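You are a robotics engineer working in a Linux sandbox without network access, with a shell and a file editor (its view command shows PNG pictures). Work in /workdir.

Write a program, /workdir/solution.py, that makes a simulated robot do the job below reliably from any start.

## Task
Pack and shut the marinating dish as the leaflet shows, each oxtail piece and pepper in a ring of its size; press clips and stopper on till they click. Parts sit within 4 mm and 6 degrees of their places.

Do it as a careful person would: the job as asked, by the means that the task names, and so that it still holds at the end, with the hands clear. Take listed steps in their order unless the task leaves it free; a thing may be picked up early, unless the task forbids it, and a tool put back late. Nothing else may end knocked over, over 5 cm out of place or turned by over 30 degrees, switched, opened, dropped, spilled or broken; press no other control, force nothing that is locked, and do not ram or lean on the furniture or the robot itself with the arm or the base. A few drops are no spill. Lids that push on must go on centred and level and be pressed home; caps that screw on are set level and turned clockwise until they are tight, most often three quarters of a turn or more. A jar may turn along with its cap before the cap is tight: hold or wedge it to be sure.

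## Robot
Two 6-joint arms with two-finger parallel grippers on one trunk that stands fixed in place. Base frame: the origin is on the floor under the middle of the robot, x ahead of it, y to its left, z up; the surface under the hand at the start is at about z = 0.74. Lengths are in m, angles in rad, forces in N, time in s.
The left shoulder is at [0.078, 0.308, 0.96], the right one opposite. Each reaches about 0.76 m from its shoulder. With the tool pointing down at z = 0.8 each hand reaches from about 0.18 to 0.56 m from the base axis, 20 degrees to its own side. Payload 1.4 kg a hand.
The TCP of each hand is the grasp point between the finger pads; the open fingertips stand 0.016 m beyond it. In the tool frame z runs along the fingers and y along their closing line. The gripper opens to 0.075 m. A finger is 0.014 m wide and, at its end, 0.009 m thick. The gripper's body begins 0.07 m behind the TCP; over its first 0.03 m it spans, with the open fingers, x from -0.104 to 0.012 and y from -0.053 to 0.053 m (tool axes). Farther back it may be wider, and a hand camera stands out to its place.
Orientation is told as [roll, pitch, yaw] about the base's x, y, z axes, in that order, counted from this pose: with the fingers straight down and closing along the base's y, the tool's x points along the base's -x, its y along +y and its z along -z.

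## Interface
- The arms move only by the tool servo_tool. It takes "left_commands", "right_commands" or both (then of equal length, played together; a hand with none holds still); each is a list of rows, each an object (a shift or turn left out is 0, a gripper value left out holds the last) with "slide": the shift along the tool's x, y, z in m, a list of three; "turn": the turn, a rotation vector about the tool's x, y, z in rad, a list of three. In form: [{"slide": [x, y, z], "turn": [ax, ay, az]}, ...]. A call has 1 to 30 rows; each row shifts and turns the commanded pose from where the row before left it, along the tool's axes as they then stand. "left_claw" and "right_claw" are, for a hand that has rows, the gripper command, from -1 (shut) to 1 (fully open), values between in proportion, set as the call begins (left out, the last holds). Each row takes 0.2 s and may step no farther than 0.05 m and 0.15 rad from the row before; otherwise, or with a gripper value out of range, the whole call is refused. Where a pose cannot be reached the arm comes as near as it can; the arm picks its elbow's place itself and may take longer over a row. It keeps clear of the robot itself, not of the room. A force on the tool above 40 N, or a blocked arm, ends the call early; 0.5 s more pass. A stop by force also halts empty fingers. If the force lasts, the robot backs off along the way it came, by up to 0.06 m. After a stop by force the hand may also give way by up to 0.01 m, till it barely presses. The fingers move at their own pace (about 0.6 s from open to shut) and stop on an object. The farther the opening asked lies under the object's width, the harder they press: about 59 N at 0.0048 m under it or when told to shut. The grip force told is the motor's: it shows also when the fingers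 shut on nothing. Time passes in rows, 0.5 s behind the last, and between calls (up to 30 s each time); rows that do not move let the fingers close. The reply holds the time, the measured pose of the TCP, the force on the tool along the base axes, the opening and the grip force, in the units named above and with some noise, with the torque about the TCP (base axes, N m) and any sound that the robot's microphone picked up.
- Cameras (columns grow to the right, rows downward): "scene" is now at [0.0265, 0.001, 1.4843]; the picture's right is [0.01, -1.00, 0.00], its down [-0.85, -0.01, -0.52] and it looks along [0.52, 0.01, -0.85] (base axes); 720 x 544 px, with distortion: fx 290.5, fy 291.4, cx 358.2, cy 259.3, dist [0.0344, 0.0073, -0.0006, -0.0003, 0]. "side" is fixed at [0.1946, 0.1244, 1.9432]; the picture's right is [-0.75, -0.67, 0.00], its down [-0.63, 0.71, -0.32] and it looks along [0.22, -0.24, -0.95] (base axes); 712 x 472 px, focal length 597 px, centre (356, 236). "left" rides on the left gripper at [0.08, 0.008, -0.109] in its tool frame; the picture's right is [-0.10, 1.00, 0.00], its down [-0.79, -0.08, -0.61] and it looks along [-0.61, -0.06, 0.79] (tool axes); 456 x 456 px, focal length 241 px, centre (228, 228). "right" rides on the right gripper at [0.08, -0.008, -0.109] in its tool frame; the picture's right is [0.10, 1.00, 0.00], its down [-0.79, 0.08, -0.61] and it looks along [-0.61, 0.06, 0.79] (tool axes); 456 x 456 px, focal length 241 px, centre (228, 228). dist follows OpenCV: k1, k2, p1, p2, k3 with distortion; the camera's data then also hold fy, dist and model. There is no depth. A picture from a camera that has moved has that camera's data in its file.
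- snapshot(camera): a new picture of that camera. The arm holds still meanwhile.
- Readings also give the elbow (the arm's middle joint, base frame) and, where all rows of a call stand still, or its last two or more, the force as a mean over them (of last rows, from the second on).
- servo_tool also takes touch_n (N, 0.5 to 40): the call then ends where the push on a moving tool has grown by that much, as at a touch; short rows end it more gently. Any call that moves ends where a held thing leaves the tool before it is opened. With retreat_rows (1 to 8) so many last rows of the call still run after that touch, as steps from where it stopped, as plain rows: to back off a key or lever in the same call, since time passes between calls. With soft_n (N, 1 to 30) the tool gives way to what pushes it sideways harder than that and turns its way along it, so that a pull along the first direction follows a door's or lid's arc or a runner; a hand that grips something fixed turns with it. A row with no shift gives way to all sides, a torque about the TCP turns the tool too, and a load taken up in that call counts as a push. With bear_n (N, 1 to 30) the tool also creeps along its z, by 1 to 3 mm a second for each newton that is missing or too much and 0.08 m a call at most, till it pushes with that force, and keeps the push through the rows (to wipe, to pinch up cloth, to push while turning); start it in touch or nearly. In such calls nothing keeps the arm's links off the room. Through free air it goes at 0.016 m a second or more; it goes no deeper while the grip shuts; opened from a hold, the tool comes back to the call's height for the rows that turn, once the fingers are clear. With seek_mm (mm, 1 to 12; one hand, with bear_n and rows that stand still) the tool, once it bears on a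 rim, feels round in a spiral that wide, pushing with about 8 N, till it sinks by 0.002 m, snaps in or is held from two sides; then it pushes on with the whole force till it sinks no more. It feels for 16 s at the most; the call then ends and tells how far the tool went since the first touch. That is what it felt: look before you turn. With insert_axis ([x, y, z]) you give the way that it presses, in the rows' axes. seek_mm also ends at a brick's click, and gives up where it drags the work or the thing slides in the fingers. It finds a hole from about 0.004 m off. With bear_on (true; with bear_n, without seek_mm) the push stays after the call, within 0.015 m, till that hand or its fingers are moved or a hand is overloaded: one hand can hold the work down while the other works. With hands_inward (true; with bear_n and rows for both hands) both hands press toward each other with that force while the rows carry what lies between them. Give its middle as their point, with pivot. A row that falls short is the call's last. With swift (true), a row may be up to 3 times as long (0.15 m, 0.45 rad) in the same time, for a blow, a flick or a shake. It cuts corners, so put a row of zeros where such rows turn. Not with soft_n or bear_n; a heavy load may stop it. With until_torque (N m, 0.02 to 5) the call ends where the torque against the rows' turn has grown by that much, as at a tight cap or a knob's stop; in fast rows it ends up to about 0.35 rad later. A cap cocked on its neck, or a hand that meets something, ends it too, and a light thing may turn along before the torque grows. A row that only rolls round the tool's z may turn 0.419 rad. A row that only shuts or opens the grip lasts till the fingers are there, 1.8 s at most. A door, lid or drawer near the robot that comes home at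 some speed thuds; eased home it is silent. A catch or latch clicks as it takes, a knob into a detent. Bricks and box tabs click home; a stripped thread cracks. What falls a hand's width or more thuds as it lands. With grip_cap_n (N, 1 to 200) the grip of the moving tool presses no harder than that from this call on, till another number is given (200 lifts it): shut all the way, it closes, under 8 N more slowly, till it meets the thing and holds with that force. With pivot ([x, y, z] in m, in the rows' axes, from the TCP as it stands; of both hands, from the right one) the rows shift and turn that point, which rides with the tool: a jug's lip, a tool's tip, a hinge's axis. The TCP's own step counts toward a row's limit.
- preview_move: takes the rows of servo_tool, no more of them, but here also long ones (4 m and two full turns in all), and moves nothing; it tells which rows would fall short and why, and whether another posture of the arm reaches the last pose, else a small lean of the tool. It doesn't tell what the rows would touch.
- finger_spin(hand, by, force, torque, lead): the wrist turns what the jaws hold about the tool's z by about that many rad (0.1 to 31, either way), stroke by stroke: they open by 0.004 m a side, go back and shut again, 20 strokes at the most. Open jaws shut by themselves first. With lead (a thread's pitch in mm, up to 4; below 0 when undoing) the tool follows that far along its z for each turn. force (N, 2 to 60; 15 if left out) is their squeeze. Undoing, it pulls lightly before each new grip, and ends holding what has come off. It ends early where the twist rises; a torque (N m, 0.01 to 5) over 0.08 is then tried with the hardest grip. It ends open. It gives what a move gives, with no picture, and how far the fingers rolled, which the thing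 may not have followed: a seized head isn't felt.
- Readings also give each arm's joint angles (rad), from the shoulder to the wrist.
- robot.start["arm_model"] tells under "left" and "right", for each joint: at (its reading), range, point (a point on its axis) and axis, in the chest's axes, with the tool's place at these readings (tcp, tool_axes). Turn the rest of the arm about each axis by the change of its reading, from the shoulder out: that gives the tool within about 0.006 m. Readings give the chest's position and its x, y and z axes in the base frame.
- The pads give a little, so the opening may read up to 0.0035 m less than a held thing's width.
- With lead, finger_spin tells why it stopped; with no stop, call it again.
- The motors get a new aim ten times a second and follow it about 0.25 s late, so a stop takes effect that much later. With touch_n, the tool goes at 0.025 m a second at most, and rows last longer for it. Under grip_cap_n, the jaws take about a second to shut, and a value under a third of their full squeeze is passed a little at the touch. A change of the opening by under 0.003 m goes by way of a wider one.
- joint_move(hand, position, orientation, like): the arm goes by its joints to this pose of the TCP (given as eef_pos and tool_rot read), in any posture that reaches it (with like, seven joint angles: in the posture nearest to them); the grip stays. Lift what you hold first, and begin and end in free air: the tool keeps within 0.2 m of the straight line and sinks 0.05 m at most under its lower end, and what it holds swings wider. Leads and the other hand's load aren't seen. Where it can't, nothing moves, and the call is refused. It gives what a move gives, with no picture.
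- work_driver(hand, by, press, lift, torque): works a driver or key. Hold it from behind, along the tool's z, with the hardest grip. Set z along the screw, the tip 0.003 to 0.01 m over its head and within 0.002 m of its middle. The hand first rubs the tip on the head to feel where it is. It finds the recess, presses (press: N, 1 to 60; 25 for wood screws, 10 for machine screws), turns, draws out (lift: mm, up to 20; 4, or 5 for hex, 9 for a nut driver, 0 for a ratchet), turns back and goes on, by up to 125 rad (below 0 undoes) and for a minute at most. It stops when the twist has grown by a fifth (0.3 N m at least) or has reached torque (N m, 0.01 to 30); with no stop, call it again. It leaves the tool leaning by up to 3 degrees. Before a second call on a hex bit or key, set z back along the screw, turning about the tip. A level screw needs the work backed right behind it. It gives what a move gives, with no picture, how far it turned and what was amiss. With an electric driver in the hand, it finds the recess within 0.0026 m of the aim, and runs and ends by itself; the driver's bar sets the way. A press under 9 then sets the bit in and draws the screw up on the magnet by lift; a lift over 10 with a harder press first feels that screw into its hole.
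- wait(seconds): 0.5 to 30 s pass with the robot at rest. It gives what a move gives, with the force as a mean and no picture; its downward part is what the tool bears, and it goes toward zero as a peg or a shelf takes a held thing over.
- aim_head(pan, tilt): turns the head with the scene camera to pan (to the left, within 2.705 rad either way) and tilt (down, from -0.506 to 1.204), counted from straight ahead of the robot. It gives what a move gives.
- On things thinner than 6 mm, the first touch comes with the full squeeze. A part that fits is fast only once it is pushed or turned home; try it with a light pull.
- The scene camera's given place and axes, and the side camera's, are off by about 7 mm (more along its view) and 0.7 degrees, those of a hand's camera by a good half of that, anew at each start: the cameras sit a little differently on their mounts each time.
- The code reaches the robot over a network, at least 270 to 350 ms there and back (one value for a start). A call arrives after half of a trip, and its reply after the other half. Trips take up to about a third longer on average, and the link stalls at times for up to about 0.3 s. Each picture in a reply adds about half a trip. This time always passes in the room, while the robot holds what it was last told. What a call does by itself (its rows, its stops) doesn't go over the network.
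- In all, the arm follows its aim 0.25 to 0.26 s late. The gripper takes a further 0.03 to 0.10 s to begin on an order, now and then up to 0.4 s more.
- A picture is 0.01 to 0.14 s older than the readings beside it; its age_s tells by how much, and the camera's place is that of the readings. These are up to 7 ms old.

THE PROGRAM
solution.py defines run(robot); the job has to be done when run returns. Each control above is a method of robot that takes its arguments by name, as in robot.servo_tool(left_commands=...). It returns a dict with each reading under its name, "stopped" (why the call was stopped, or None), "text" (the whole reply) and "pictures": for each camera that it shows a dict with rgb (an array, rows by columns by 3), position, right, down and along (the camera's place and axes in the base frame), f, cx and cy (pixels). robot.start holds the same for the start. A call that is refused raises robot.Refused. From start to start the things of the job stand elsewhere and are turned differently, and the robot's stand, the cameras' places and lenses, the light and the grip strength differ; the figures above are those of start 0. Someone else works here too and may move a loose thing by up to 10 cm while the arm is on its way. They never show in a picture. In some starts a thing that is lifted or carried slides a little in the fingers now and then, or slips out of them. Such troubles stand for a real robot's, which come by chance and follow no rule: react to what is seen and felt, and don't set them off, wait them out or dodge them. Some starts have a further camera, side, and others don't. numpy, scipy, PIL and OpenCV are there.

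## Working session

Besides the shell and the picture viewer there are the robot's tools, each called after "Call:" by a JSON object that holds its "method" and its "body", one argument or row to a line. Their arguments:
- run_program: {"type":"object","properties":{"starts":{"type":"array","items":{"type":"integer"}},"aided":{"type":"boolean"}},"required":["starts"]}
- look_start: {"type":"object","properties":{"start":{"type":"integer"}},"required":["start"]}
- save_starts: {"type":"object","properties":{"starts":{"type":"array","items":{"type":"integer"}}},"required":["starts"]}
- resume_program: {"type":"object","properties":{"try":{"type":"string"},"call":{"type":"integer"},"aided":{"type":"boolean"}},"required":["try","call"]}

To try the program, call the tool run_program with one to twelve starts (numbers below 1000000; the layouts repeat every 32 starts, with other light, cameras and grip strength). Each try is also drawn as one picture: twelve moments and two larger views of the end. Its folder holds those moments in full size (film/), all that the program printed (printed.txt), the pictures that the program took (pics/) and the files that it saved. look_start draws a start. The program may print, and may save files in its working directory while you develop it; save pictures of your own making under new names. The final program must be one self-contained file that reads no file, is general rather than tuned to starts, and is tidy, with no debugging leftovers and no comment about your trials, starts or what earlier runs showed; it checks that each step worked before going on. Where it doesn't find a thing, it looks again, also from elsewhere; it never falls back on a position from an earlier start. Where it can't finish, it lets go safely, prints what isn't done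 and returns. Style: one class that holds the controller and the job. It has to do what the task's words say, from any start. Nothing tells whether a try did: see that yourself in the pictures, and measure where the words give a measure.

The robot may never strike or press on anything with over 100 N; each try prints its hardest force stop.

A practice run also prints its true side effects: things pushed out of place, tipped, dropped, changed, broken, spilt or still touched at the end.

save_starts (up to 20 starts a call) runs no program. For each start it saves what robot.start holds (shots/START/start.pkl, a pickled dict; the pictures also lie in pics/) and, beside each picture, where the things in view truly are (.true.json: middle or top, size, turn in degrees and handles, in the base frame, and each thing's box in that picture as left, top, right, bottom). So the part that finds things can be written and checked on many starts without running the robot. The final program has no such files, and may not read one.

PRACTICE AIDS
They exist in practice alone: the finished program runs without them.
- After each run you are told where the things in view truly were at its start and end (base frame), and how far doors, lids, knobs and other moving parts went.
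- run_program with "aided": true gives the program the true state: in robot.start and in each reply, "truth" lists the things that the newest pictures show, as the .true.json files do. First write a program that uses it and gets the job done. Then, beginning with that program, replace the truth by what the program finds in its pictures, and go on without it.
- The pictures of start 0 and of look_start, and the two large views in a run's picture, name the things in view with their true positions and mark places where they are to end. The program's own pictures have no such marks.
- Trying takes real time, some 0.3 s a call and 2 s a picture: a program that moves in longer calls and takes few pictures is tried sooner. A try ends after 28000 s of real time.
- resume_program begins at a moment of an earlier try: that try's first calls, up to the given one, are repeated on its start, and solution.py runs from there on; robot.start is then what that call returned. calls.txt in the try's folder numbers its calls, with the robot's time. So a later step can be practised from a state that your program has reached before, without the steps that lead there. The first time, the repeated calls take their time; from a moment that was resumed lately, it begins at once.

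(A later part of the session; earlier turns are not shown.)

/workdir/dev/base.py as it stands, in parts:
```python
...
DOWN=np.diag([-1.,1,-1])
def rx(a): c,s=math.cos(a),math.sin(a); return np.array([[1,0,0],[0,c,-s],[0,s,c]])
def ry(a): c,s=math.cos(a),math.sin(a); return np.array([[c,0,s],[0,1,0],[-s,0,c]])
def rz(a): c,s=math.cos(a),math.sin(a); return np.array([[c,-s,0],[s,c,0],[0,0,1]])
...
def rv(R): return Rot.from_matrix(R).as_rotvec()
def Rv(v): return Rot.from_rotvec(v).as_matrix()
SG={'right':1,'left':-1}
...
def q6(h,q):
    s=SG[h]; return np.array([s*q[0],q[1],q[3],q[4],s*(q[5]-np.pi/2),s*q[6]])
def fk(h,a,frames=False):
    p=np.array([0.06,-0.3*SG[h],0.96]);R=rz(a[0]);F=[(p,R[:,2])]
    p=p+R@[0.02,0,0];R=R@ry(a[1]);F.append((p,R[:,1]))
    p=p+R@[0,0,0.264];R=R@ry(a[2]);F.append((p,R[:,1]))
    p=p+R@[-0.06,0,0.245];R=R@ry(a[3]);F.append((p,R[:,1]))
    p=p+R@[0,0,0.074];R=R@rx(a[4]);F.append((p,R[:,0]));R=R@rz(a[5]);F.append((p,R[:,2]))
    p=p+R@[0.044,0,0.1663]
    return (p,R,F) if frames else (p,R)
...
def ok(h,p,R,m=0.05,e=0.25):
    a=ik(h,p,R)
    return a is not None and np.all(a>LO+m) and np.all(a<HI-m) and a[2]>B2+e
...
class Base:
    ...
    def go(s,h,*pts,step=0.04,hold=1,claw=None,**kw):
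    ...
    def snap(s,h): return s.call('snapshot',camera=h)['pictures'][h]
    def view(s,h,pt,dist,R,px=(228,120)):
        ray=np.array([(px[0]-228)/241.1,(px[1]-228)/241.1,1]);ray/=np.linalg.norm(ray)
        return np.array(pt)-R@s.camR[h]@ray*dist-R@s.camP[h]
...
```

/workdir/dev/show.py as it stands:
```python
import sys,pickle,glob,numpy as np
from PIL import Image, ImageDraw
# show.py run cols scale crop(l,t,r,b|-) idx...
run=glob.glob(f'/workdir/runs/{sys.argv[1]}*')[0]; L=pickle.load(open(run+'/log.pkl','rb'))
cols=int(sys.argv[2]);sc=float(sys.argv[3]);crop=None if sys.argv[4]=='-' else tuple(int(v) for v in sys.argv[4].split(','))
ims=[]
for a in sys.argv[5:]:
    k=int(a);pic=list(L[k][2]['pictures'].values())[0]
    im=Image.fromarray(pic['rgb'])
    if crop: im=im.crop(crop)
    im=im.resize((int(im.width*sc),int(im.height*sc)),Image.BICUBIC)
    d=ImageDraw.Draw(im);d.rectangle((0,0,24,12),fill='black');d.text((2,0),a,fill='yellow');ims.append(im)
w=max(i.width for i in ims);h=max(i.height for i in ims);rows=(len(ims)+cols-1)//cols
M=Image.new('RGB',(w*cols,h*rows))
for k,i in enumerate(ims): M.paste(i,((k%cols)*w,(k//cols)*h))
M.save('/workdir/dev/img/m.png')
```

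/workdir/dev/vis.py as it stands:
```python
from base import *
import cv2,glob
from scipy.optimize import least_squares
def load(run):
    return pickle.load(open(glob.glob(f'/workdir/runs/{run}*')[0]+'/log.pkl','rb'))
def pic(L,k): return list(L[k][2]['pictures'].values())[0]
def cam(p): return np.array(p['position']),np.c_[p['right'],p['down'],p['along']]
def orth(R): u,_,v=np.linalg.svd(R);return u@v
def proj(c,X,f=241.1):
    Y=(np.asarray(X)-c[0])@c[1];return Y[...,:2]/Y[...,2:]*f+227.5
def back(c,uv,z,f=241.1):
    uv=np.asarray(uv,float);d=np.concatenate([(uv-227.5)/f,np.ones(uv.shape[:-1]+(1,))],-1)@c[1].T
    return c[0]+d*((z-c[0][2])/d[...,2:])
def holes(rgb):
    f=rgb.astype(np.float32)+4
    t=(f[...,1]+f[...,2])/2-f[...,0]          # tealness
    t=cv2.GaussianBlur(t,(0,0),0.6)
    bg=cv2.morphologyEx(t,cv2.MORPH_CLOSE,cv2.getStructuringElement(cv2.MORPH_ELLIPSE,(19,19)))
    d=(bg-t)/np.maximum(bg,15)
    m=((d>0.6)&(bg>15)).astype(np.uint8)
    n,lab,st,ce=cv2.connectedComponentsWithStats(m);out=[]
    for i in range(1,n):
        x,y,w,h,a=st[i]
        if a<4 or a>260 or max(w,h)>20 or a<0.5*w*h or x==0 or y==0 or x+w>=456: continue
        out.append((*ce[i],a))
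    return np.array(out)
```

```bash
cd /workdir/dev; cat >> vis.py <<'E'
def rack_holes(g=(0.078,0.0365,0.042,0.036,0.013,0.013),z=0.0):
    a,b,m,p,r1,r2=g;P=[]
    for c,r in [((s*a,t*b),r1) for s in (1,-1) for t in (1,-1)]+[((0,t*m),r2) for t in (1,-1)]:
        P.append(c)
        for k in range(6): P.append((c[0]+r*np.cos(k*np.pi/3),c[1]+r*np.sin(k*np.pi/3)))
    P+=[(p,0),(-p,0)]
    return np.c_[np.array(P),np.full(len(P),z)]
def mv(c,x): return c[0]+x[:3],Rv(x[3:6])@c[1]
def match2d(A,B,yaws=np.radians(np.arange(-8,8.1,1)),maxd=0.04):
    # A model xy, B seen xy -> pairs
    best=(0,None);c=A.mean(0)
    for y in yaws:
        Ar=(A-c)@rz(y)[:2,:2].T+c
        D=(B[:,None]-Ar[None]).reshape(-1,2);D=D[np.linalg.norm(D,axis=1)<maxd]
        if not len(D): continue
        S=np.exp(-((D[:,None]-D[None])**2).sum(-1)/0.003**2).sum(1);i=S.argmax()
        if S[i]>best[0]: best=(S[i],Ar+D[i])
    if best[1] is None: return [],[]
    d=np.linalg.norm(B[:,None]-best[1][None],axis=2);j=d.argmin(1);i=np.where(d.min(1)<0.004)[0]
    return i,j[i]
def solve_cam(p,X,H=None):
    c=cam(p);c=(c[0],orth(c[1]));H=holes(p['rgb']) if H is None else H
    if len(H)<8: return None
    i,j=match2d(X[:,:2],back(c,H[:,:2],X[0,2])[:,:2])
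    if len(i)<6: return None
    x=np.zeros(6)
    for it in range(4):
        x=least_squares(lambda x:np.r_[(proj(mv(c,x),X[j])-H[i,:2]).ravel(),x[3:]*(30 if it==0 else 1)],x,loss='soft_l1',f_scale=0.5).x
        d=np.linalg.norm(H[:,None,:2]-proj(mv(c,x),X)[None],axis=2);j=d.argmin(1);i=np.where(d.min(1)<(5,3,1.5,1.5)[it])[0];j=j[i]
        if len(i)<6: return None
    return mv(c,x),x,i,j,H,np.sqrt(((proj(mv(c,x),X[j])-H[i,:2])**2).mean())
def overlay(rgb,c,lines,sc=4,crop=None,col=(255,255,0)):
    im=cv2.resize(rgb,None,fx=sc,fy=sc,interpolation=cv2.INTER_CUBIC)
    for l in lines:
        uv=(proj(c,l)+0.5)*sc-0.5
        cv2.polylines(im,[np.round(uv*16).astype(np.int32)],False,col,1,cv2.LINE_AA,4)
    if crop: im=im[crop[1]*sc:crop[3]*sc,crop[0]*sc:crop[2]*sc]
    return im
def circ(c,r,z,n=48): t=np.linspace(0,2*np.pi,n+1);return np.c_[c[0]+r*np.cos(t),c[1]+r*np.sin(t),np.full(n+1,z)]
def rect(x0,x1,y0,y1,z): return np.array([[x0,y0,z],[x1,y0,z],[x1,y1,z],[x0,y1,z],[x0,y0,z]])
def save(im,n='m'): cv2.imwrite(f'/workdir/dev/img/{n}.png',np.ascontiguousarray(im[...,::-1]))
E
cat > t2.py <<'E'
from vis import *
L=load('006');ks=(4,6,8,10,12,14)
U=rz(-np.pi/2);C=np.array([0.449,0.2,0.746])
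S=[solve_cam(pic(L,k),rack_holes()@U.T+C) for k in ks]
for s in S: print(len(s[2]),s[1][:3]*1000,np.degrees(s[1][3:]),s[5])
def res(x):
    X=rack_holes(np.r_[0.078,x[:5]])@U.T+C
    return np.concatenate([(proj(mv(s[0],x[7+6*n:13+6*n]),X[s[3]],241.1*(1+0*x[5]))-s[4][s[2],:2]).ravel() for n,s in enumerate(S)])
r=least_squares(res,np.r_[0.0365,0.042,0.036,0.013,0.013,0,0,np.zeros(36)],loss='soft_l1',f_scale=0.3)
print(r.x[:7]*1000,np.sqrt((r.fun**2).mean()))
cams=[mv(s[0],r.x[7+6*n:13+6*n]) for n,s in enumerate(S)]
cams=[(U.T@(c[0]-C),U.T@c[1]) for c in cams]
pickle.dump((cams,r.x[:5]),open('rackcams.pkl','wb'))
# rectify at the plate
ims=[]
for n in (0,4):
    c=cams[n];g=np.mgrid[-0.085:0.085:0.0002,-0.13:0.13:0.0002];X=np.stack([g[1],g[0],0*g[0]],-1)
    uv=proj(c,X).astype(np.float32);im=cv2.remap(pic(L,ks[n])['rgb'],uv[...,0],uv[...,1],cv2.INTER_CUBIC)
    f=im.astype(float);t=((f[...,1]+f[...,2])/2-f[...,0])
    for name,prof,x0 in (('u',t[425-10:425+10].mean(0),-130),('v',t[:,650+150:650+170].mean(1),-85)):
        z=np.where(np.diff(np.sign(prof+10))!=0)[0];print(ks[n],name,z*0.2+x0+0.1)
    ims.append(im)
save(np.vstack(ims)[::2,::2])
E
python3 t2.py
```

```text
20 [  5.7384 -15.0954  -0.6946] [ 4.2313  1.0051 -0.1107] 0.5531645239835774
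10 [ -1.9316  -0.451  -11.1374] [-1.498  -5.1871 -2.0636] 0.5067597619649543
7 [  3.8311  -4.7928 -22.5521] [ 0.7212 -9.158   0.0955] 0.41245430896095475
13 [ 3.7435 -3.1337 -5.2928] [-0.7336 -4.1271 -1.5205] 0.41133827938289447
21 [-12.6382  13.3073 -11.0239] [-6.7974 -6.3793 -0.8548] 0.516688641969919
19 [ 1.7285 -7.2862 -3.1976] [ 1.181  -1.5045 -0.1075] 0.3814259112619005
[38.6319 44.7775 36.9145 13.2964 13.2738 44.0818 28.2604] 0.31186527345399634
4 u [-121.3  -38.3  -34.9   35.3   38.7  120.5]
4 v [77.1]
12 u [-37.5 -34.7  35.7  37.7 121.9]
12 v [-76.1  77.1]
```

```bash
cd /workdir/dev; cat > t2.py <<'E'
from vis import *
L=load('006');ks=(4,6,8,10,12,14)
U=rz(-np.pi/2);C=np.array([0.449,0.2,0.746])
g=np.array([0.076,0.0375,0.0435,0.036,0.013,0.013])
S=[solve_cam(pic(L,k),rack_holes(g)@U.T+C) for k in ks]
for s in S: print(len(s[2]),s[1][:3]*1000,np.degrees(s[1][3:]),s[5])
def res(x):
    X=rack_holes(np.r_[0.076,x[:5]])@U.T+C
    return np.concatenate([(proj(mv(s[0],x[7+6*n:13+6*n]),X[s[3]],241.1*(1+x[5]))-s[4][s[2],:2]).ravel() for n,s in enumerate(S)])
r=least_squares(res,np.r_[g[1:],0,0,np.zeros(36)],loss='soft_l1',f_scale=0.3)
print(r.x[:7]*1000,np.sqrt((r.fun**2).mean()))
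cams=[mv(s[0],r.x[7+6*n:13+6*n]) for n,s in enumerate(S)]
cams=[(U.T@(c[0]-C),U.T@c[1]) for c in cams]
pickle.dump((cams,r.x[:5]),open('rackcams.pkl','wb'))
ims=[]
for n in (0,4):
    c=cams[n];g=np.mgrid[-0.085:0.085:0.0002,-0.13:0.13:0.0002];X=np.stack([g[1],g[0],0*g[0]],-1)
    uv=proj(c,X).astype(np.float32);im=cv2.remap(pic(L,ks[n])['rgb'],uv[...,0],uv[...,1],cv2.INTER_CUBIC)
    f=im.astype(float);t=((f[...,1]+f[...,2])/2-f[...,0])
    for name,prof,x0 in (('u',t[425-10:425+10].mean(0),-130),('v',t[:,650+150:650+170].mean(1),-85)):
        z=np.where(np.diff(np.sign(prof+10))!=0)[0];print(ks[n],name,z*0.2+x0+0.1)
def model(h=0.008,RL=(0.0335,0.0355),RM=(0.0265,0.0285),RP=(0.0175,0.0195),hz=0.036,hu=0.013,hv=0.005):
    l=[rect(-.1175,.1175,-.0745,.0745,0),rect(-hu,hu,-hv,hv,hz),rect(-hu,hu,-hv,hv,0)]
    for c,R in [((s*0.076,t*0.0375),RL) for s in (1,-1) for t in (1,-1)]+[((0,t*0.0435),RM) for t in (1,-1)]+[((t*0.036,0),RP) for t in (1,-1)]:
        l+=[circ(c,R[0],h),circ(c,R[1],h)]
    return l
save(np.vstack([overlay(pic(L,ks[n])['rgb'],cams[n],model(),4,(70,20,410,190)) for n in (0,2)]))
E
python3 t2.py
```

```text
37 [-5.3856 -0.8421 -4.92  ] [ 0.3664 -2.9072 -1.5477] 0.3721607905118687
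24 [-1.6704 -1.4985  2.3415] [ 0.3376 -2.5711 -0.9327] 0.24573027256892663Traceback (most recent call last):
  File "/workdir/dev/t2.py", line 6, in <module>
    for s in S: print(len(s[2]),s[1][:3]*1000,np.degrees(s[1][3:]),s[5])
                          ~^^^
TypeError: 'NoneType' object is not subscriptable
```

View /workdir/dev/img/m.png

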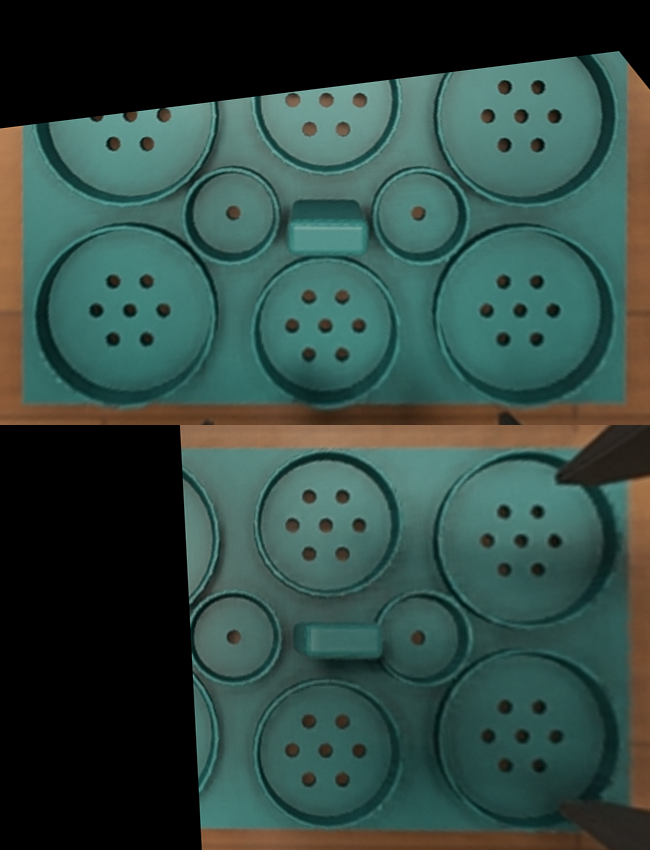

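```bash
cd /workdir/dev; python3 - <<'E'
s=open('vis.py').read()
s=s.replace("""    i,j=match2d(X[:,:2],back(c,H[:,:2],X[0,2])[:,:2])
    if len(i)<6: return None
    x=np.zeros(6)""","""    best=([],[],None)
    for a in (0,-1,1):
      for b_ in (0,-1,1):
        x=np.r_[0,0,0,a*0.05,b_*0.05,0]
        i,j=match2d(X[:,:2],back(mv(c,x),H[:,:2],X[0,2])[:,:2],np.radians(np.arange(-6,6.1,2)))
        if len(i)>len(best[0]): best=(i,j,x)
    i,j,x=best
    if len(i)<6: return None""")
s=s.replace("m=((d>0.6)&(bg>15))","m=((d>0.38)&(bg>15))").replace("""        out.append((*ce[i],a))""","""        sl=np.s_[max(y-1,0):y+h+1,max(x-1,0):x+w+1];wt=np.clip((d[sl]-0.15)/0.45,0,1)*cv2.dilate((lab[sl]==i).astype(np.uint8),np.ones((3,3)))
        if d[sl].max()<0.6: continue
        g=np.mgrid[sl[0].start:sl[0].start+wt.shape[0],sl[1].start:sl[1].start+wt.shape[1]]
        out.append(((g[1]*wt).sum()/wt.sum(),(g[0]*wt).sum()/wt.sum(),a))""")
open('vis.py','w').write(s)
E
python3 t2.py
```

```text
37 [-5.4285 -0.8494 -5.1005] [ 0.3673 -2.9248 -1.5355] 0.3705514072386844
32 [-2.6391 -1.426   1.9435] [ 0.3371 -2.8434 -0.9447] 0.24234007247685768
20 [-4.7735 -2.3753  3.8265] [ 0.2567 -3.489  -0.4696] 0.1079297680239133
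20 [ 0.2804 -3.2905  3.5938] [ 1.1539 -4.6515 -1.2453] 0.14044450272331366
30 [-5.5111 -4.2376  0.4053] [-1.2102 -4.3261 -1.5879] 0.2766045118119044
29 [-6.1742 -4.5388  1.3148] [-0.4167 -2.7921 -1.1422] 0.20063209588245534
[  37.9639   43.9887   36.0014   13.0193   13.0432    2.0661 -106.1374] 0.11889994073645195
4 u [-118.1  -37.5  -34.3   34.3   37.5  118.1]
4 v [75.5]
12 u [-37.1 -34.3  34.7  36.7 118.1]
12 v [-74.9  75.3]
```

View /workdir/dev/img/m.png

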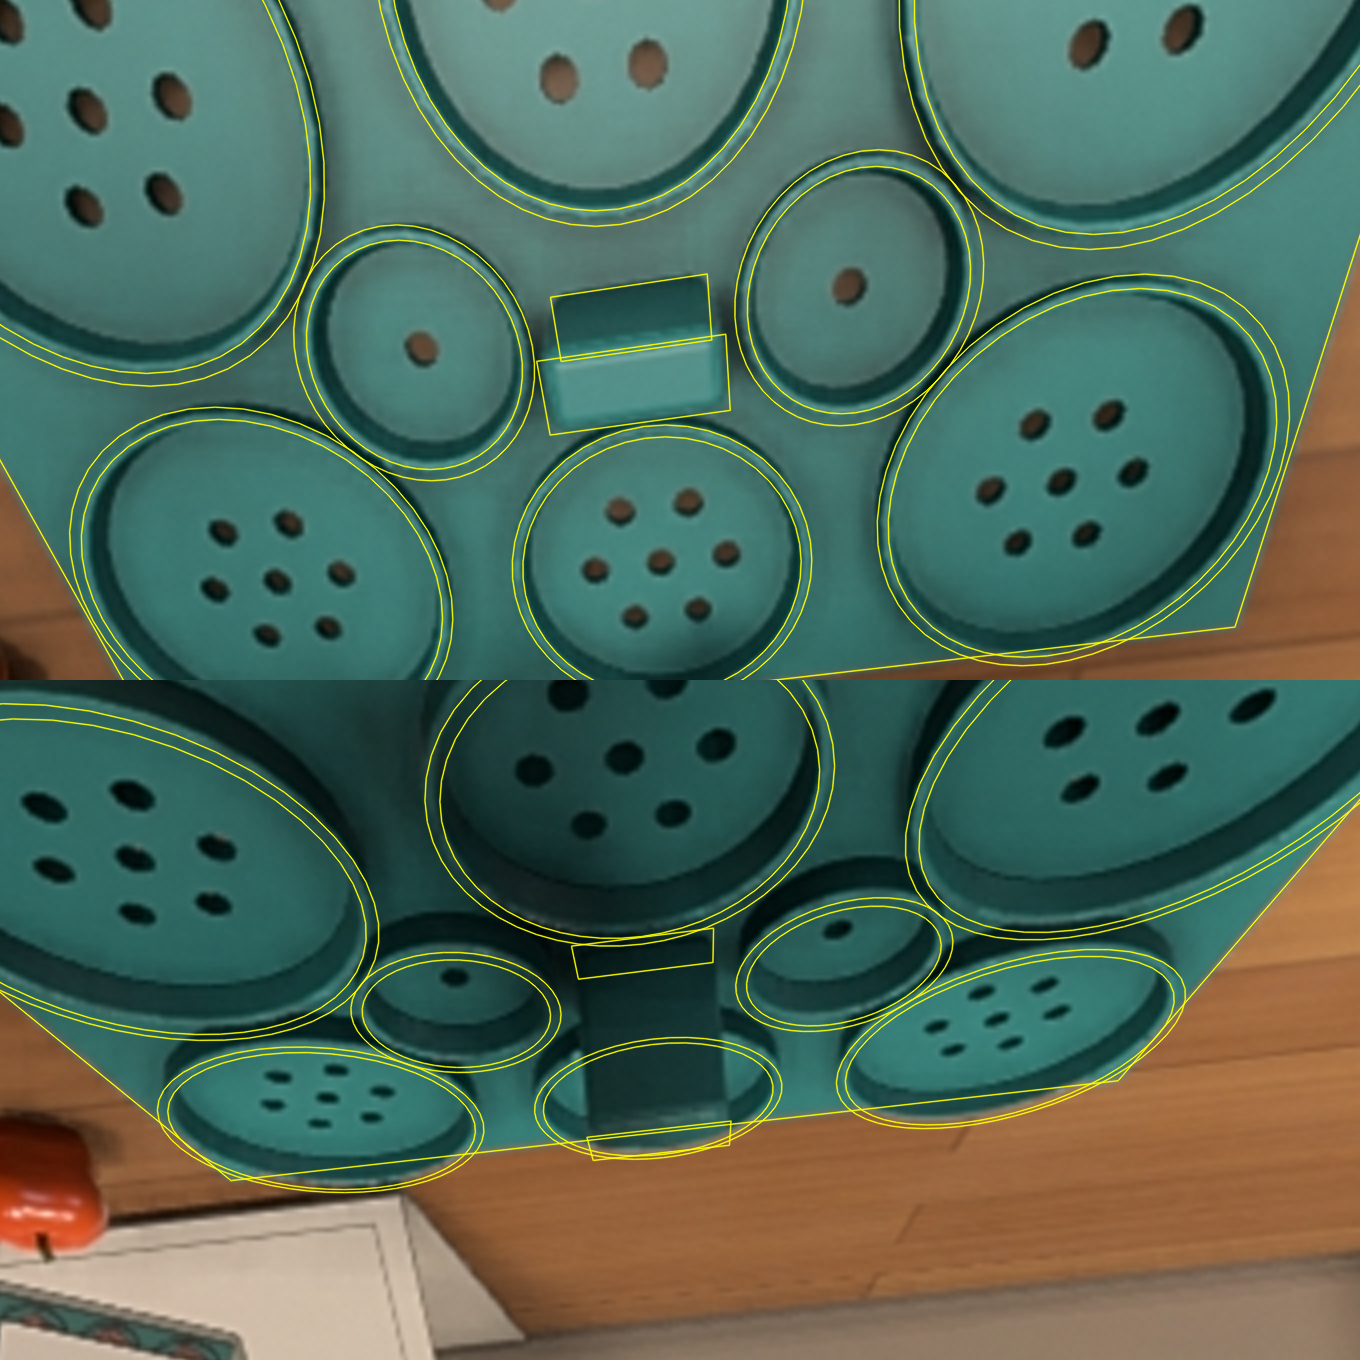

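```bash
cd /workdir; sed -i 's/g=(0.078,0.0365,0.042,0.036,0.013,0.013)/g=(0.076,0.038,0.044,0.036,0.013,0.013)/' dev/vis.py; cat > solution.py <<'E'
import sys; sys.path.insert(0,'/workdir/dev')
from base import *
def run(robot):
    b=Base(robot); T=list(b.truth); rng=np.random.default_rng(1)
    c=np.array([t for t in T if 'rack' in t['name']][0]['centre']);c[2]=0.746
    b.go('right',((0.25,-0.42,0.95),DOWN))
    for h in ('left','right'):
        n=0;tries=0
        while n<36 and tries<40000:
            tries+=1
            az=math.atan2(c[1]+0.3*SG[h],c[0]-0.06)
            R=rz(az)@rx(rng.uniform(-0.3,0.3))@ry(rng.uniform(-0.7,0.3))@rz(rng.uniform(-1.8,1.8))@DOWN
            p=b.view(h,c+np.r_[rng.uniform(-0.03,0.03,2),0],rng.uniform(0.18,0.33),R,(rng.uniform(150,300),rng.uniform(70,150)))
            if p[2]<0.825 or p[0]>c[0]+0.05 or not ok(h,p,R,0.1,0.35): continue
            p0,R0=b.cmd[h];v=rv(R0.T@R)
            if np.linalg.norm(v)>1.5+tries/5000: continue
            if not all(ok(h,p0+(p-p0)*t,R0@Rv(v*t),0.03,0.1) for t in np.linspace(0.1,1,10)): continue
            b.go(h,(p,R),hold=2);b.snap(h);n+=1;tries=0
            if n%6==0:
                for d in ([0.004,0,0],[0,0.004,0],[0,0,0.004]) if n%12==0 else ([-0.01,0,0],):
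                    p=p+d;b.go(h,(p,R),hold=1);b.snap(h)
        p0,R0=b.cmd[h]
        b.go(h,((0.28,-0.2*SG[h],0.95),DOWN),((0.25,-0.42*SG[h],0.95),DOWN))
    b.save()
E
```

```text
(no output)
```

Call:
{"method": "run_program", "body": {
  "starts": [12,44,4],
  "aided": true
}}

```text
start 12: the program ran to its end; ended at 273 s after 195 calls; force stops 0; side effects: none; picture: runs/007_start12/film.png
truly, at the start (base frame, m): marinating dish middle [0.305, -0.25, 0.77], turned -90.0 degrees; marinating rack middle [0.449, 0.05, 0.761], turned -90.0 degrees; large curried oxtail piece middle [0.304, 0.125, 0.761], turned -70.0 degrees; large curried oxtail piece middle [0.304, 0.05, 0.761], turned -3.0 degrees; large curried oxtail piece middle [0.233, -0.004, 0.761], turned 13.0 degrees; large curried oxtail piece middle [0.471, 0.231, 0.757], turned -88.0 degrees; small curried oxtail piece middle [0.347, 0.23, 0.757], turned -172.0 degrees; small curried oxtail piece middle [0.304, -0.026, 0.761], turned -3.0 degrees; scotch bonnet pepper middle [0.43, -0.224, 0.756], turned 152.0 degrees; scotch bonnet pepper middle [0.498, -0.125, 0.756], turned 99.0 degrees; marinating lid middle [0.332, -0.623, 0.757], turned 84.0 degrees; lid clip middle [0.172, -0.146, 0.751], turned 162.0 degrees; lid clip middle [0.471, -0.446, 0.751], turned 121.0 degrees; lid clip middle [0.435, -0.282, 0.751], turned -78.0 degrees; lid clip middle [0.245, -0.432, 0.751], turned -112.0 degrees; vent stopper middle [0.45, -0.174, 0.752], turned -170.0 degrees
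truly, at the end (base frame, m): marinating dish middle [0.305, -0.25, 0.77], turned -90.0 degrees; marinating rack middle [0.45, 0.08, 0.761], turned -88.0 degrees; large curried oxtail piece middle [0.304, 0.125, 0.761], turned -70.0 degrees; large curried oxtail piece middle [0.304, 0.05, 0.761], turned -3.0 degrees; large curried oxtail piece middle [0.233, -0.004, 0.761], turned 13.0 degrees; large curried oxtail piece middle [0.471, 0.231, 0.757], turned -88.0 degrees; small curried oxtail piece middle [0.347, 0.23, 0.757], turned -172.0 degrees; small curried oxtail piece middle [0.304, -0.026, 0.761], turned -3.0 degrees; scotch bonnet pepper middle [0.43, -0.224, 0.756], turned 152.0 degrees; scotch bonnet pepper middle [0.498, -0.125, 0.756], turned 99.0 degrees; marinating lid middle [0.332, -0.623, 0.757], turned 84.0 degrees; lid clip middle [0.172, -0.146, 0.751], turned 162.0 degrees; lid clip middle [0.471, -0.446, 0.751], turned 121.0 degrees; lid clip middle [0.435, -0.282, 0.751], turned -78.0 degrees; lid clip middle [0.245, -0.432, 0.751], turned -112.0 degrees; vent stopper middle [0.45, -0.174, 0.752], turned -170.0 degrees

start 44: the program ran to its end; ended at 262 s after 195 calls; force stops 0; side effects: none; picture: runs/007_start44/film.png
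truly, at the start (base frame, m): marinating dish middle [0.305, -0.25, 0.77], turned -90.0 degrees; marinating rack middle [0.449, 0.05, 0.761], turned -90.0 degrees; large curried oxtail piece middle [0.304, 0.125, 0.761], turned -70.0 degrees; large curried oxtail piece middle [0.304, 0.05, 0.761], turned -3.0 degrees; large curried oxtail piece middle [0.233, -0.004, 0.761], turned 13.0 degrees; large curried oxtail piece middle [0.471, 0.231, 0.757], turned -88.0 degrees; small curried oxtail piece middle [0.347, 0.23, 0.757], turned -172.0 degrees; small curried oxtail piece middle [0.304, -0.026, 0.761], turned -3.0 degrees; scotch bonnet pepper middle [0.43, -0.224, 0.756], turned 152.0 degrees; scotch bonnet pepper middle [0.498, -0.125, 0.756], turned 99.0 degrees; marinating lid middle [0.332, -0.623, 0.757], turned 84.0 degrees; lid clip middle [0.172, -0.147, 0.751], turned 162.0 degrees; lid clip middle [0.471, -0.446, 0.751], turned 121.0 degrees; lid clip middle [0.435, -0.282, 0.751], turned -78.0 degrees; lid clip middle [0.245, -0.432, 0.751], turned -112.0 degrees; vent stopper middle [0.45, -0.175, 0.752], turned -170.0 degrees
truly, at the end (base frame, m): marinating dish middle [0.305, -0.25, 0.77], turned -90.0 degrees; marinating rack middle [0.449, 0.05, 0.761], turned -90.0 degrees; large curried oxtail piece middle [0.304, 0.125, 0.761], turned -70.0 degrees; large curried oxtail piece middle [0.304, 0.05, 0.761], turned -3.0 degrees; large curried oxtail piece middle [0.233, -0.004, 0.761], turned 13.0 degrees; large curried oxtail piece middle [0.471, 0.231, 0.757], turned -88.0 degrees; small curried oxtail piece middle [0.347, 0.23, 0.757], turned -172.0 degrees; small curried oxtail piece middle [0.304, -0.026, 0.761], turned -3.0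 degrees; scotch bonnet pepper middle [0.43, -0.224, 0.756], turned 152.0 degrees; scotch bonnet pepper middle [0.498, -0.125, 0.756], turned 99.0 degrees; marinating lid middle [0.332, -0.623, 0.757], turned 84.0 degrees; lid clip middle [0.172, -0.147, 0.751], turned 162.0 degrees; lid clip middle [0.471, -0.446, 0.751], turned 121.0 degrees; lid clip middle [0.435, -0.282, 0.751], turned -78.0 degrees; lid clip middle [0.245, -0.432, 0.751], turned -112.0 degrees; vent stopper middle [0.45, -0.175, 0.752], turned -170.0 degrees

start 4: the program ran to its end; ended at 281 s after 195 calls; force stops 0; side effects: none; picture: runs/007_start4/film.png
truly, at the start (base frame, m): marinating dish middle [0.405, -0.24, 0.77], turned -89.0 degrees; marinating rack middle [0.552, 0.066, 0.761], turned -93.0 degrees; large curried oxtail piece middle [0.404, 0.125, 0.761], turned -70.0 degrees; large curried oxtail piece middle [0.404, 0.05, 0.761], turned -3.0 degrees; large curried oxtail piece middle [0.336, -0.025, 0.761], turned 64.0 degrees; large curried oxtail piece middle [0.336, 0.125, 0.761], turned 131.0 degrees; small curried oxtail piece middle [0.414, 0.209, 0.757], turned -132.0 degrees; small curried oxtail piece middle [0.404, -0.026, 0.761], turned -3.0 degrees; scotch bonnet pepper middle [0.53, -0.106, 0.756], turned 160.0 degrees; scotch bonnet pepper middle [0.577, -0.173, 0.756], turned -15.0 degrees; marinating lid middle [0.502, -0.596, 0.757], turned -96.0 degrees; lid clip middle [0.533, -0.302, 0.751], turned -70.0 degrees; lid clip middle [0.365, -0.455, 0.751], turned 154.0 degrees; lid clip middle [0.545, -0.24, 0.751], turned -73.0 degrees; lid clip middle [0.586, -0.367, 0.751], turned 102.0 degrees; vent stopper middle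 [0.533, -0.379, 0.752], turned 63.0 degrees
truly, at the end (base frame, m): marinating dish middle [0.405, -0.24, 0.77], turned -89.0 degrees; marinating rack middle [0.552, 0.066, 0.761], turned -93.0 degrees; large curried oxtail piece middle [0.404, 0.125, 0.761], turned -70.0 degrees; large curried oxtail piece middle [0.404, 0.05, 0.761], turned -3.0 degrees; large curried oxtail piece middle [0.336, -0.025, 0.761], turned 64.0 degrees; large curried oxtail piece middle [0.336, 0.125, 0.761], turned 131.0 degrees; small curried oxtail piece middle [0.414, 0.209, 0.757], turned -132.0 degrees; small curried oxtail piece middle [0.404, -0.026, 0.761], turned -3.0 degrees; scotch bonnet pepper middle [0.53, -0.106, 0.756], turned 160.0 degrees; scotch bonnet pepper middle [0.577, -0.173, 0.756], turned -15.0 degrees; marinating lid middle [0.502, -0.596, 0.757], turned -96.0 degrees; lid clip middle [0.533, -0.302, 0.751], turned -70.0 degrees; lid clip middle [0.365, -0.455, 0.751], turned 154.0 degrees; lid clip middle [0.545, -0.24, 0.751], turned -73.0 degrees; lid clip middle [0.586, -0.367, 0.751], turned 102.0 degrees; vent stopper middle [0.533, -0.379, 0.752], turned 63.0 degrees
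```

```bash
ls /workdir/runs
```

```text
002_start1
005_start0
006_start21
007_start12
007_start4
007_start44
```

```bash
cd /workdir/dev; cat > t3.py <<'E'
from vis import *
out={}
for run,C,yaw in (('007_start12',[0.449,0.05,0.746],-90),('007_start44',[0.449,0.05,0.746],-90),('007_start4/',[0.552,0.066,0.746],-93)):
    L=load(run);D=[];st={};prev={}
    for k,(n,kw,r) in enumerate(L):
        if n=='servo_tool' or n=='start':
            prev=dict(st);st.update(r)
        if n!='snapshot': continue
        h=kw['camera'];t=[t for t in r['truth'] if 'rack' in t['name']]
        if not t: continue
        t=t[0];C=np.r_[t['centre'][:2],0.746];yaw=t['yaw']
        X=rack_holes()@rz(np.radians(yaw)).T+C
        s=solve_cam(pic(L,k),X)
        if s is None or len(s[2])<16 or s[5]>0.35: continue
        D.append(dict(k=k,h=h,c=s[0],x=s[1],X=X[s[3]],uv=s[4][s[2],:2],given=cam(pic(L,k)),q=q6(h,st[h+'_joint angles']),qp=q6(h,prev[h+'_joint angles']),C=C,F=st[h+'_contact_force'],Tq=st[h+'_torque']))
    out[run]=D;print(run,len(D),set(tuple(d['C'].tolist()) for d in D))
pickle.dump(out,open('cal007.pkl','wb'))
E
time python3 t3.py; cat > t4.py <<'E'
from vis import *
out=pickle.load(open('cal007.pkl','rb'))
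MASS=[(1,0.5,1.5),(2,0.5,1.0),(3,0.5,0.4),(5,0.4,0.9)]
def grav(h,a):
    p,R,F=fk(h,a,True);pts=[f[0] for f in F]+[p];tau=np.zeros(6)
    for j,fr,m in MASS:
        c=pts[j]+(pts[j+1]-pts[j])*fr if j<5 else pts[5]+R[:,2]*0.06
        for i in range(j+1): tau[i]+=np.cross(c-F[i][0],[0,0,-9.81*m])@F[i][1]
    return tau
for run,D0 in out.items():
  for h in ('left','right'):
    D=[d for d in D0 if d['h']==h and (d['C']==D0[-1]['C']).all()]
    if len(D)<12: continue
    for d in D:
        d['tau']=grav(h,d['q']);p,R=fk(h,d['q']);d['mp']=R.T@(d['given'][0]-p);d['mR']=R.T@orth(d['given'][1])
    mp=np.mean([d['mp'] for d in D],0);mR=orth(np.mean([d['mR'] for d in D],0))
    def pred(x,d,mode):
        a=d['q']+x[:6]
        if mode>=1: a=a+x[12:18]*d['tau']
        if mode>=2: a=a+x[18:24]*np.tanh(d['tau']/0.05)
        if mode>=3: a=a+x[24:30]*np.sign(d['q']-d['qp'])
        p,R=fk(h,a);return p+R@(mp+x[6:9])+x[30:33],R@Rv(x[9:12])@mR
    print(run,h,len(D),'raw',np.mean([d['x'][:3] for d in D],0)*1000,np.degrees(np.mean([d['x'][3:] for d in D],0)))
    for mode in (0,1,2,3):
        def res(x):
            o=[]
            for d in D:
                c=pred(x,d,mode);o.append(np.r_[(c[0]-d['c'][0])*1000,rv(c[1]@d['c'][1].T)*200])
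            return np.r_[np.concatenate(o),x[:30]*3,x[30:]*500]
        r=least_squares(res,np.zeros(33),loss='soft_l1')
        e=r.fun[:6*len(D)].reshape(-1,6);x=r.x
        print('  ',mode,'rms',e.std(0).round(2),'off',np.degrees(x[:6]).round(2),'mount',(x[6:9]*1000).round(1),np.degrees(x[9:12]).round(2),'base',(x[30:]*1000).round(1))
        if mode==3: print('      flex',np.degrees(x[12:18]).round(2),'gsign',np.degrees(x[18:24]).round(2),'dir',np.degrees(x[24:30]).round(2))
E
python3 t4.py
```

```text
007_start12 74 {(0.45, 0.08, 0.746)}
007_start44 86 {(0.449, 0.05, 0.746)}Traceback (most recent call last):
  File "/workdir/dev/t3.py", line 4, in <module>
    L=load(run);D=[];st={};prev={}
  File "/workdir/dev/vis.py", line 5, in load
    return pickle.load(open(glob.glob(f'/workdir/runs/{run}*')[0]+'/log.pkl','rb'))
                       ~~~~^^^^^^^^^^^^^^^^^^^^^^^^^^^^^^^^^^^^^^^^^^^^^^^^^^^^^^^
FileNotFoundError: [Errno 2] No such file or directory: '/workdir/runs/007_start4/film/log.pkl'

real	0m32.208s
user	0m31.454s
sys	0m0.872s
Traceback (most recent call last):
  File "/workdir/dev/t4.py", line 2, in <module>
    out=pickle.load(open('cal007.pkl','rb'))
                    ~~~~^^^^^^^^^^^^^^^^^^^
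FileNotFoundError: [Errno 2] No such file or directory: 'cal007.pkl'
```

```bash
cd /workdir/dev; python3 - <<'E'
s=open('vis.py').read()
s=s.replace("glob.glob(f'/workdir/runs/{run}*')[0]","(glob.glob(f'/workdir/runs/{run}') or glob.glob(f'/workdir/runs/{run}*'))[0]")
open('vis.py','w').write(s)
s=open('show.py').read()
s=s.replace("glob.glob(f'/workdir/runs/{sys.argv[1]}*')[0]","(glob.glob(f'/workdir/runs/{sys.argv[1]}') or glob.glob(f'/workdir/runs/{sys.argv[1]}*'))[0]")
open('show.py','w').write(s)
E
sed -i "s#007_start4/#007_start4#" t3.py; python3 t3.py; python3 t4.py
```

```text
007_start12 74 {(0.45, 0.08, 0.746)}
007_start44 86 {(0.449, 0.05, 0.746)}
007_start4 53 {(0.552, 0.066, 0.746)}
007_start12 left 42 raw [-0.6665  9.4857  4.7183] [-0.2548  4.2238  3.3574]
   0 rms [0.69 1.01 0.89 0.67 0.85 0.67] off [ 0.04 -0.21  0.78  2.95  1.81 -1.99] mount [ 3.8 -5.4 -6.1] [-0.26 -0.11 -1.95] base [15.5  8.2 -0.9]
   1 rms [0.62 1.05 0.89 0.62 0.57 0.67] off [ 0.    0.16  0.27  2.81  1.81 -2.02] mount [ 3.9 -5.4 -5.2] [-0.3  -0.11 -1.98] base [15.   8.9 -0.2]
   2 rms [0.63 1.03 0.88 0.63 0.57 0.67] off [ 0.    0.08  0.21  2.78  1.81 -2.02] mount [ 3.9 -5.4 -5.2] [-0.29 -0.11 -1.98] base [15.   8.9 -0.2]
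   3 rms [0.63 0.97 0.86 0.64 0.54 0.62] off [ 0.1   0.2   0.07  2.81  1.83 -1.98] mount [ 3.7 -5.4 -5.8] [-0.31 -0.14 -1.94] base [14.4  8.7 -0.4]
      flex [ 0.   -0.04  0.06  0.39  1.93 -0.  ] gsign [-0.    0.2   0.07  0.13 -0.09  0.  ] dir [-0.08 -0.01 -0.04 -0.02 -0.05 -0.  ]
007_start12 right 32 raw [ 2.7911 -1.7242 -4.5419] [-3.0042  0.6362  0.3421]
   0 rms [1.04 0.91 1.17 0.58 0.65 0.45] off [-0.19  0.38  0.27  1.98  1.23 -0.56] mount [-0.5  1.   3.3] [ 0.31 -0.04 -0.56] base [5.1 3.  0.5]
   1 rms [1.02 0.92 1.1  0.49 0.63 0.45] off [-0.23 -0.02  0.19  1.91  1.23 -0.57] mount [-0.6  1.   3.9] [ 0.29 -0.06 -0.58] base [5.1 3.4 0.4]
   2 rms [1.04 0.91 1.1  0.48 0.62 0.45] off [-0.23  0.01  0.1  -1.26  1.22 -0.57] mount [-0.6  1.   3.9] [ 0.3  -0.06 -0.58] base [5.1 3.4 0.4]
   3 rms [0.81 0.68 1.09 0.47 0.64 0.36] off [-0.28  0.21 -0.26 -1.34  1.21 -0.59] mount [-0.8  0.8  3. ] [ 0.31 -0.05 -0.59] base [4.3 3.2 0.1]
      flex [ 0.    0.    0.13 -0.08  1.27  0.  ] gsign [-0.    0.21 -0.26  3.47 -0.02 -0.  ] dir [-0.12  0.01  0.04  0.   -0.07 -0.06]
007_start44 left 44 raw [-0.7727 11.9429  8.3863] [-0.461   4.5226  3.2704]
   0 rms [0.71 1.03 0.88 0.63 0.86 0.66] off [ 0.62 -0.13  0.71  2.96  1.84 -1.74] mount [ 3.8 -3.6 -9.8] [ 0.21 -0.05 -1.71] base [13.3  5.1 -0.2]
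   1 rms [0.7  1.05 0.89 0.61 0.56 0.67] off [ 0.62  0.12  0.07  2.79  1.88 -1.74] mount [ 3.8 -3.6 -9. ] [ 0.16 -0.05 -1.72] base [12.8  5.4  0.5]
   2 rms [0.7  1.02 0.89 0.63 0.55 0.67] off [ 0.62  0.06  0.08  2.69  1.88 -1.74] mount [ 3.8 -3.5 -8.9] [ 0.16 -0.07 -1.72] base [12.8  5.4  0.6]
   3 rms [0.66 0.9  0.85 0.63 0.55 0.62] off [ 0.66  0.21 -0.1   2.74  1.89 -1.73] mount [ 3.7 -3.6 -9.8] [ 0.15 -0.1  -1.71] base [12.2  5.6  0.2]
      flex [-0.   -0.03  0.12  0.3   1.13  0.  ] gsign [-0.    0.21 -0.1   0.2   0.    0.  ] dir [-0.1  -0.03 -0.04 -0.04 -0.05 -0.  ]
007_start44 right 42 raw [12.7834  2.5925 -7.2984] [-3.35    1.094   1.2528]
   0 rms [0.92 0.8  0.92 0.47 0.65 0.53] off [ 0.17 -0.07  0.72  2.07  1.1  -0.82] mount [-12.4  -2.8   9.6] [-0.24  0.52 -0.79] base [ 9.   1.9 -1. ]
   1 rms [0.89 0.79 0.93 0.46 0.58 0.51] off [ 0.16 -0.41  0.63  1.97  1.16 -0.83] mount [-12.4  -2.8  10.6] [-0.3  0.5 -0.8] base [ 8.9  2.2 -1.2]
   2 rms [0.89 0.77 0.92 0.4  0.62 0.51] off [ 0.18 -0.2   0.38 -3.68  1.17 -0.82] mount [-12.4  -2.8  10.6] [-0.3   0.49 -0.8 ] base [ 9.   2.1 -1.2]
   3 rms [0.82 0.68 0.9  0.43 0.57 0.39] off [ 0.15  0.03  0.17 -3.97  1.16 -0.83] mount [-12.4  -2.8   9.9] [-0.29  0.5  -0.8 ] base [ 8.4  1.6 -1.1]
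      flex [-0.   -0.    0.03  0.43 -0.44 -0.  ] gsign [-0.    0.03  0.17  5.97  0.14 -0.  ] dir [-0.1   0.02  0.02  0.03 -0.06 -0.05]
007_start4 left 43 raw [ 7.8568  3.9986 -0.0731] [2.7931 3.038  0.1696]
   0 rms [1.19 1.42 0.8  0.7  0.63 0.38] off [ 0.3   0.83 -0.93  4.09 -0.96  0.32] mount [-4.5  1.5 -0.5] [-0.27 -0.12  0.3 ] base [10.7 -2.2 -0.1]
   1 rms [1.19 1.41 0.79 0.72 0.61 0.38] off [ 0.3   0.78 -1.76  3.98 -0.96  0.32] mount [-4.5  1.6 -0.3] [-0.29 -0.13  0.3 ] base [10.7 -2.2 -0.1]
   2 rms [1.19 1.41 0.79 0.73 0.61 0.38] off [ 0.31  0.4  -0.87  0.56 -0.95  0.32] mount [-4.5  1.6 -0.3] [-0.29 -0.13  0.3 ] base [10.7 -2.3 -0.1]
   3 rms [1.05 0.95 0.71 0.68 0.65 0.46] off [ 0.44  0.58 -1.15 -0.14 -0.9   0.37] mount [-4.5  1.7 -1.9] [-0.3  -0.13  0.36] base [10.  -2.9 -0.2]
      flex [-0.   -0.01  0.26  0.13 -0.4   0.  ] gsign [ 0.    0.58 -1.15  4.05  0.02 -0.  ] dir [-0.15 -0.04 -0.02  0.03 -0.08  0.05]
```

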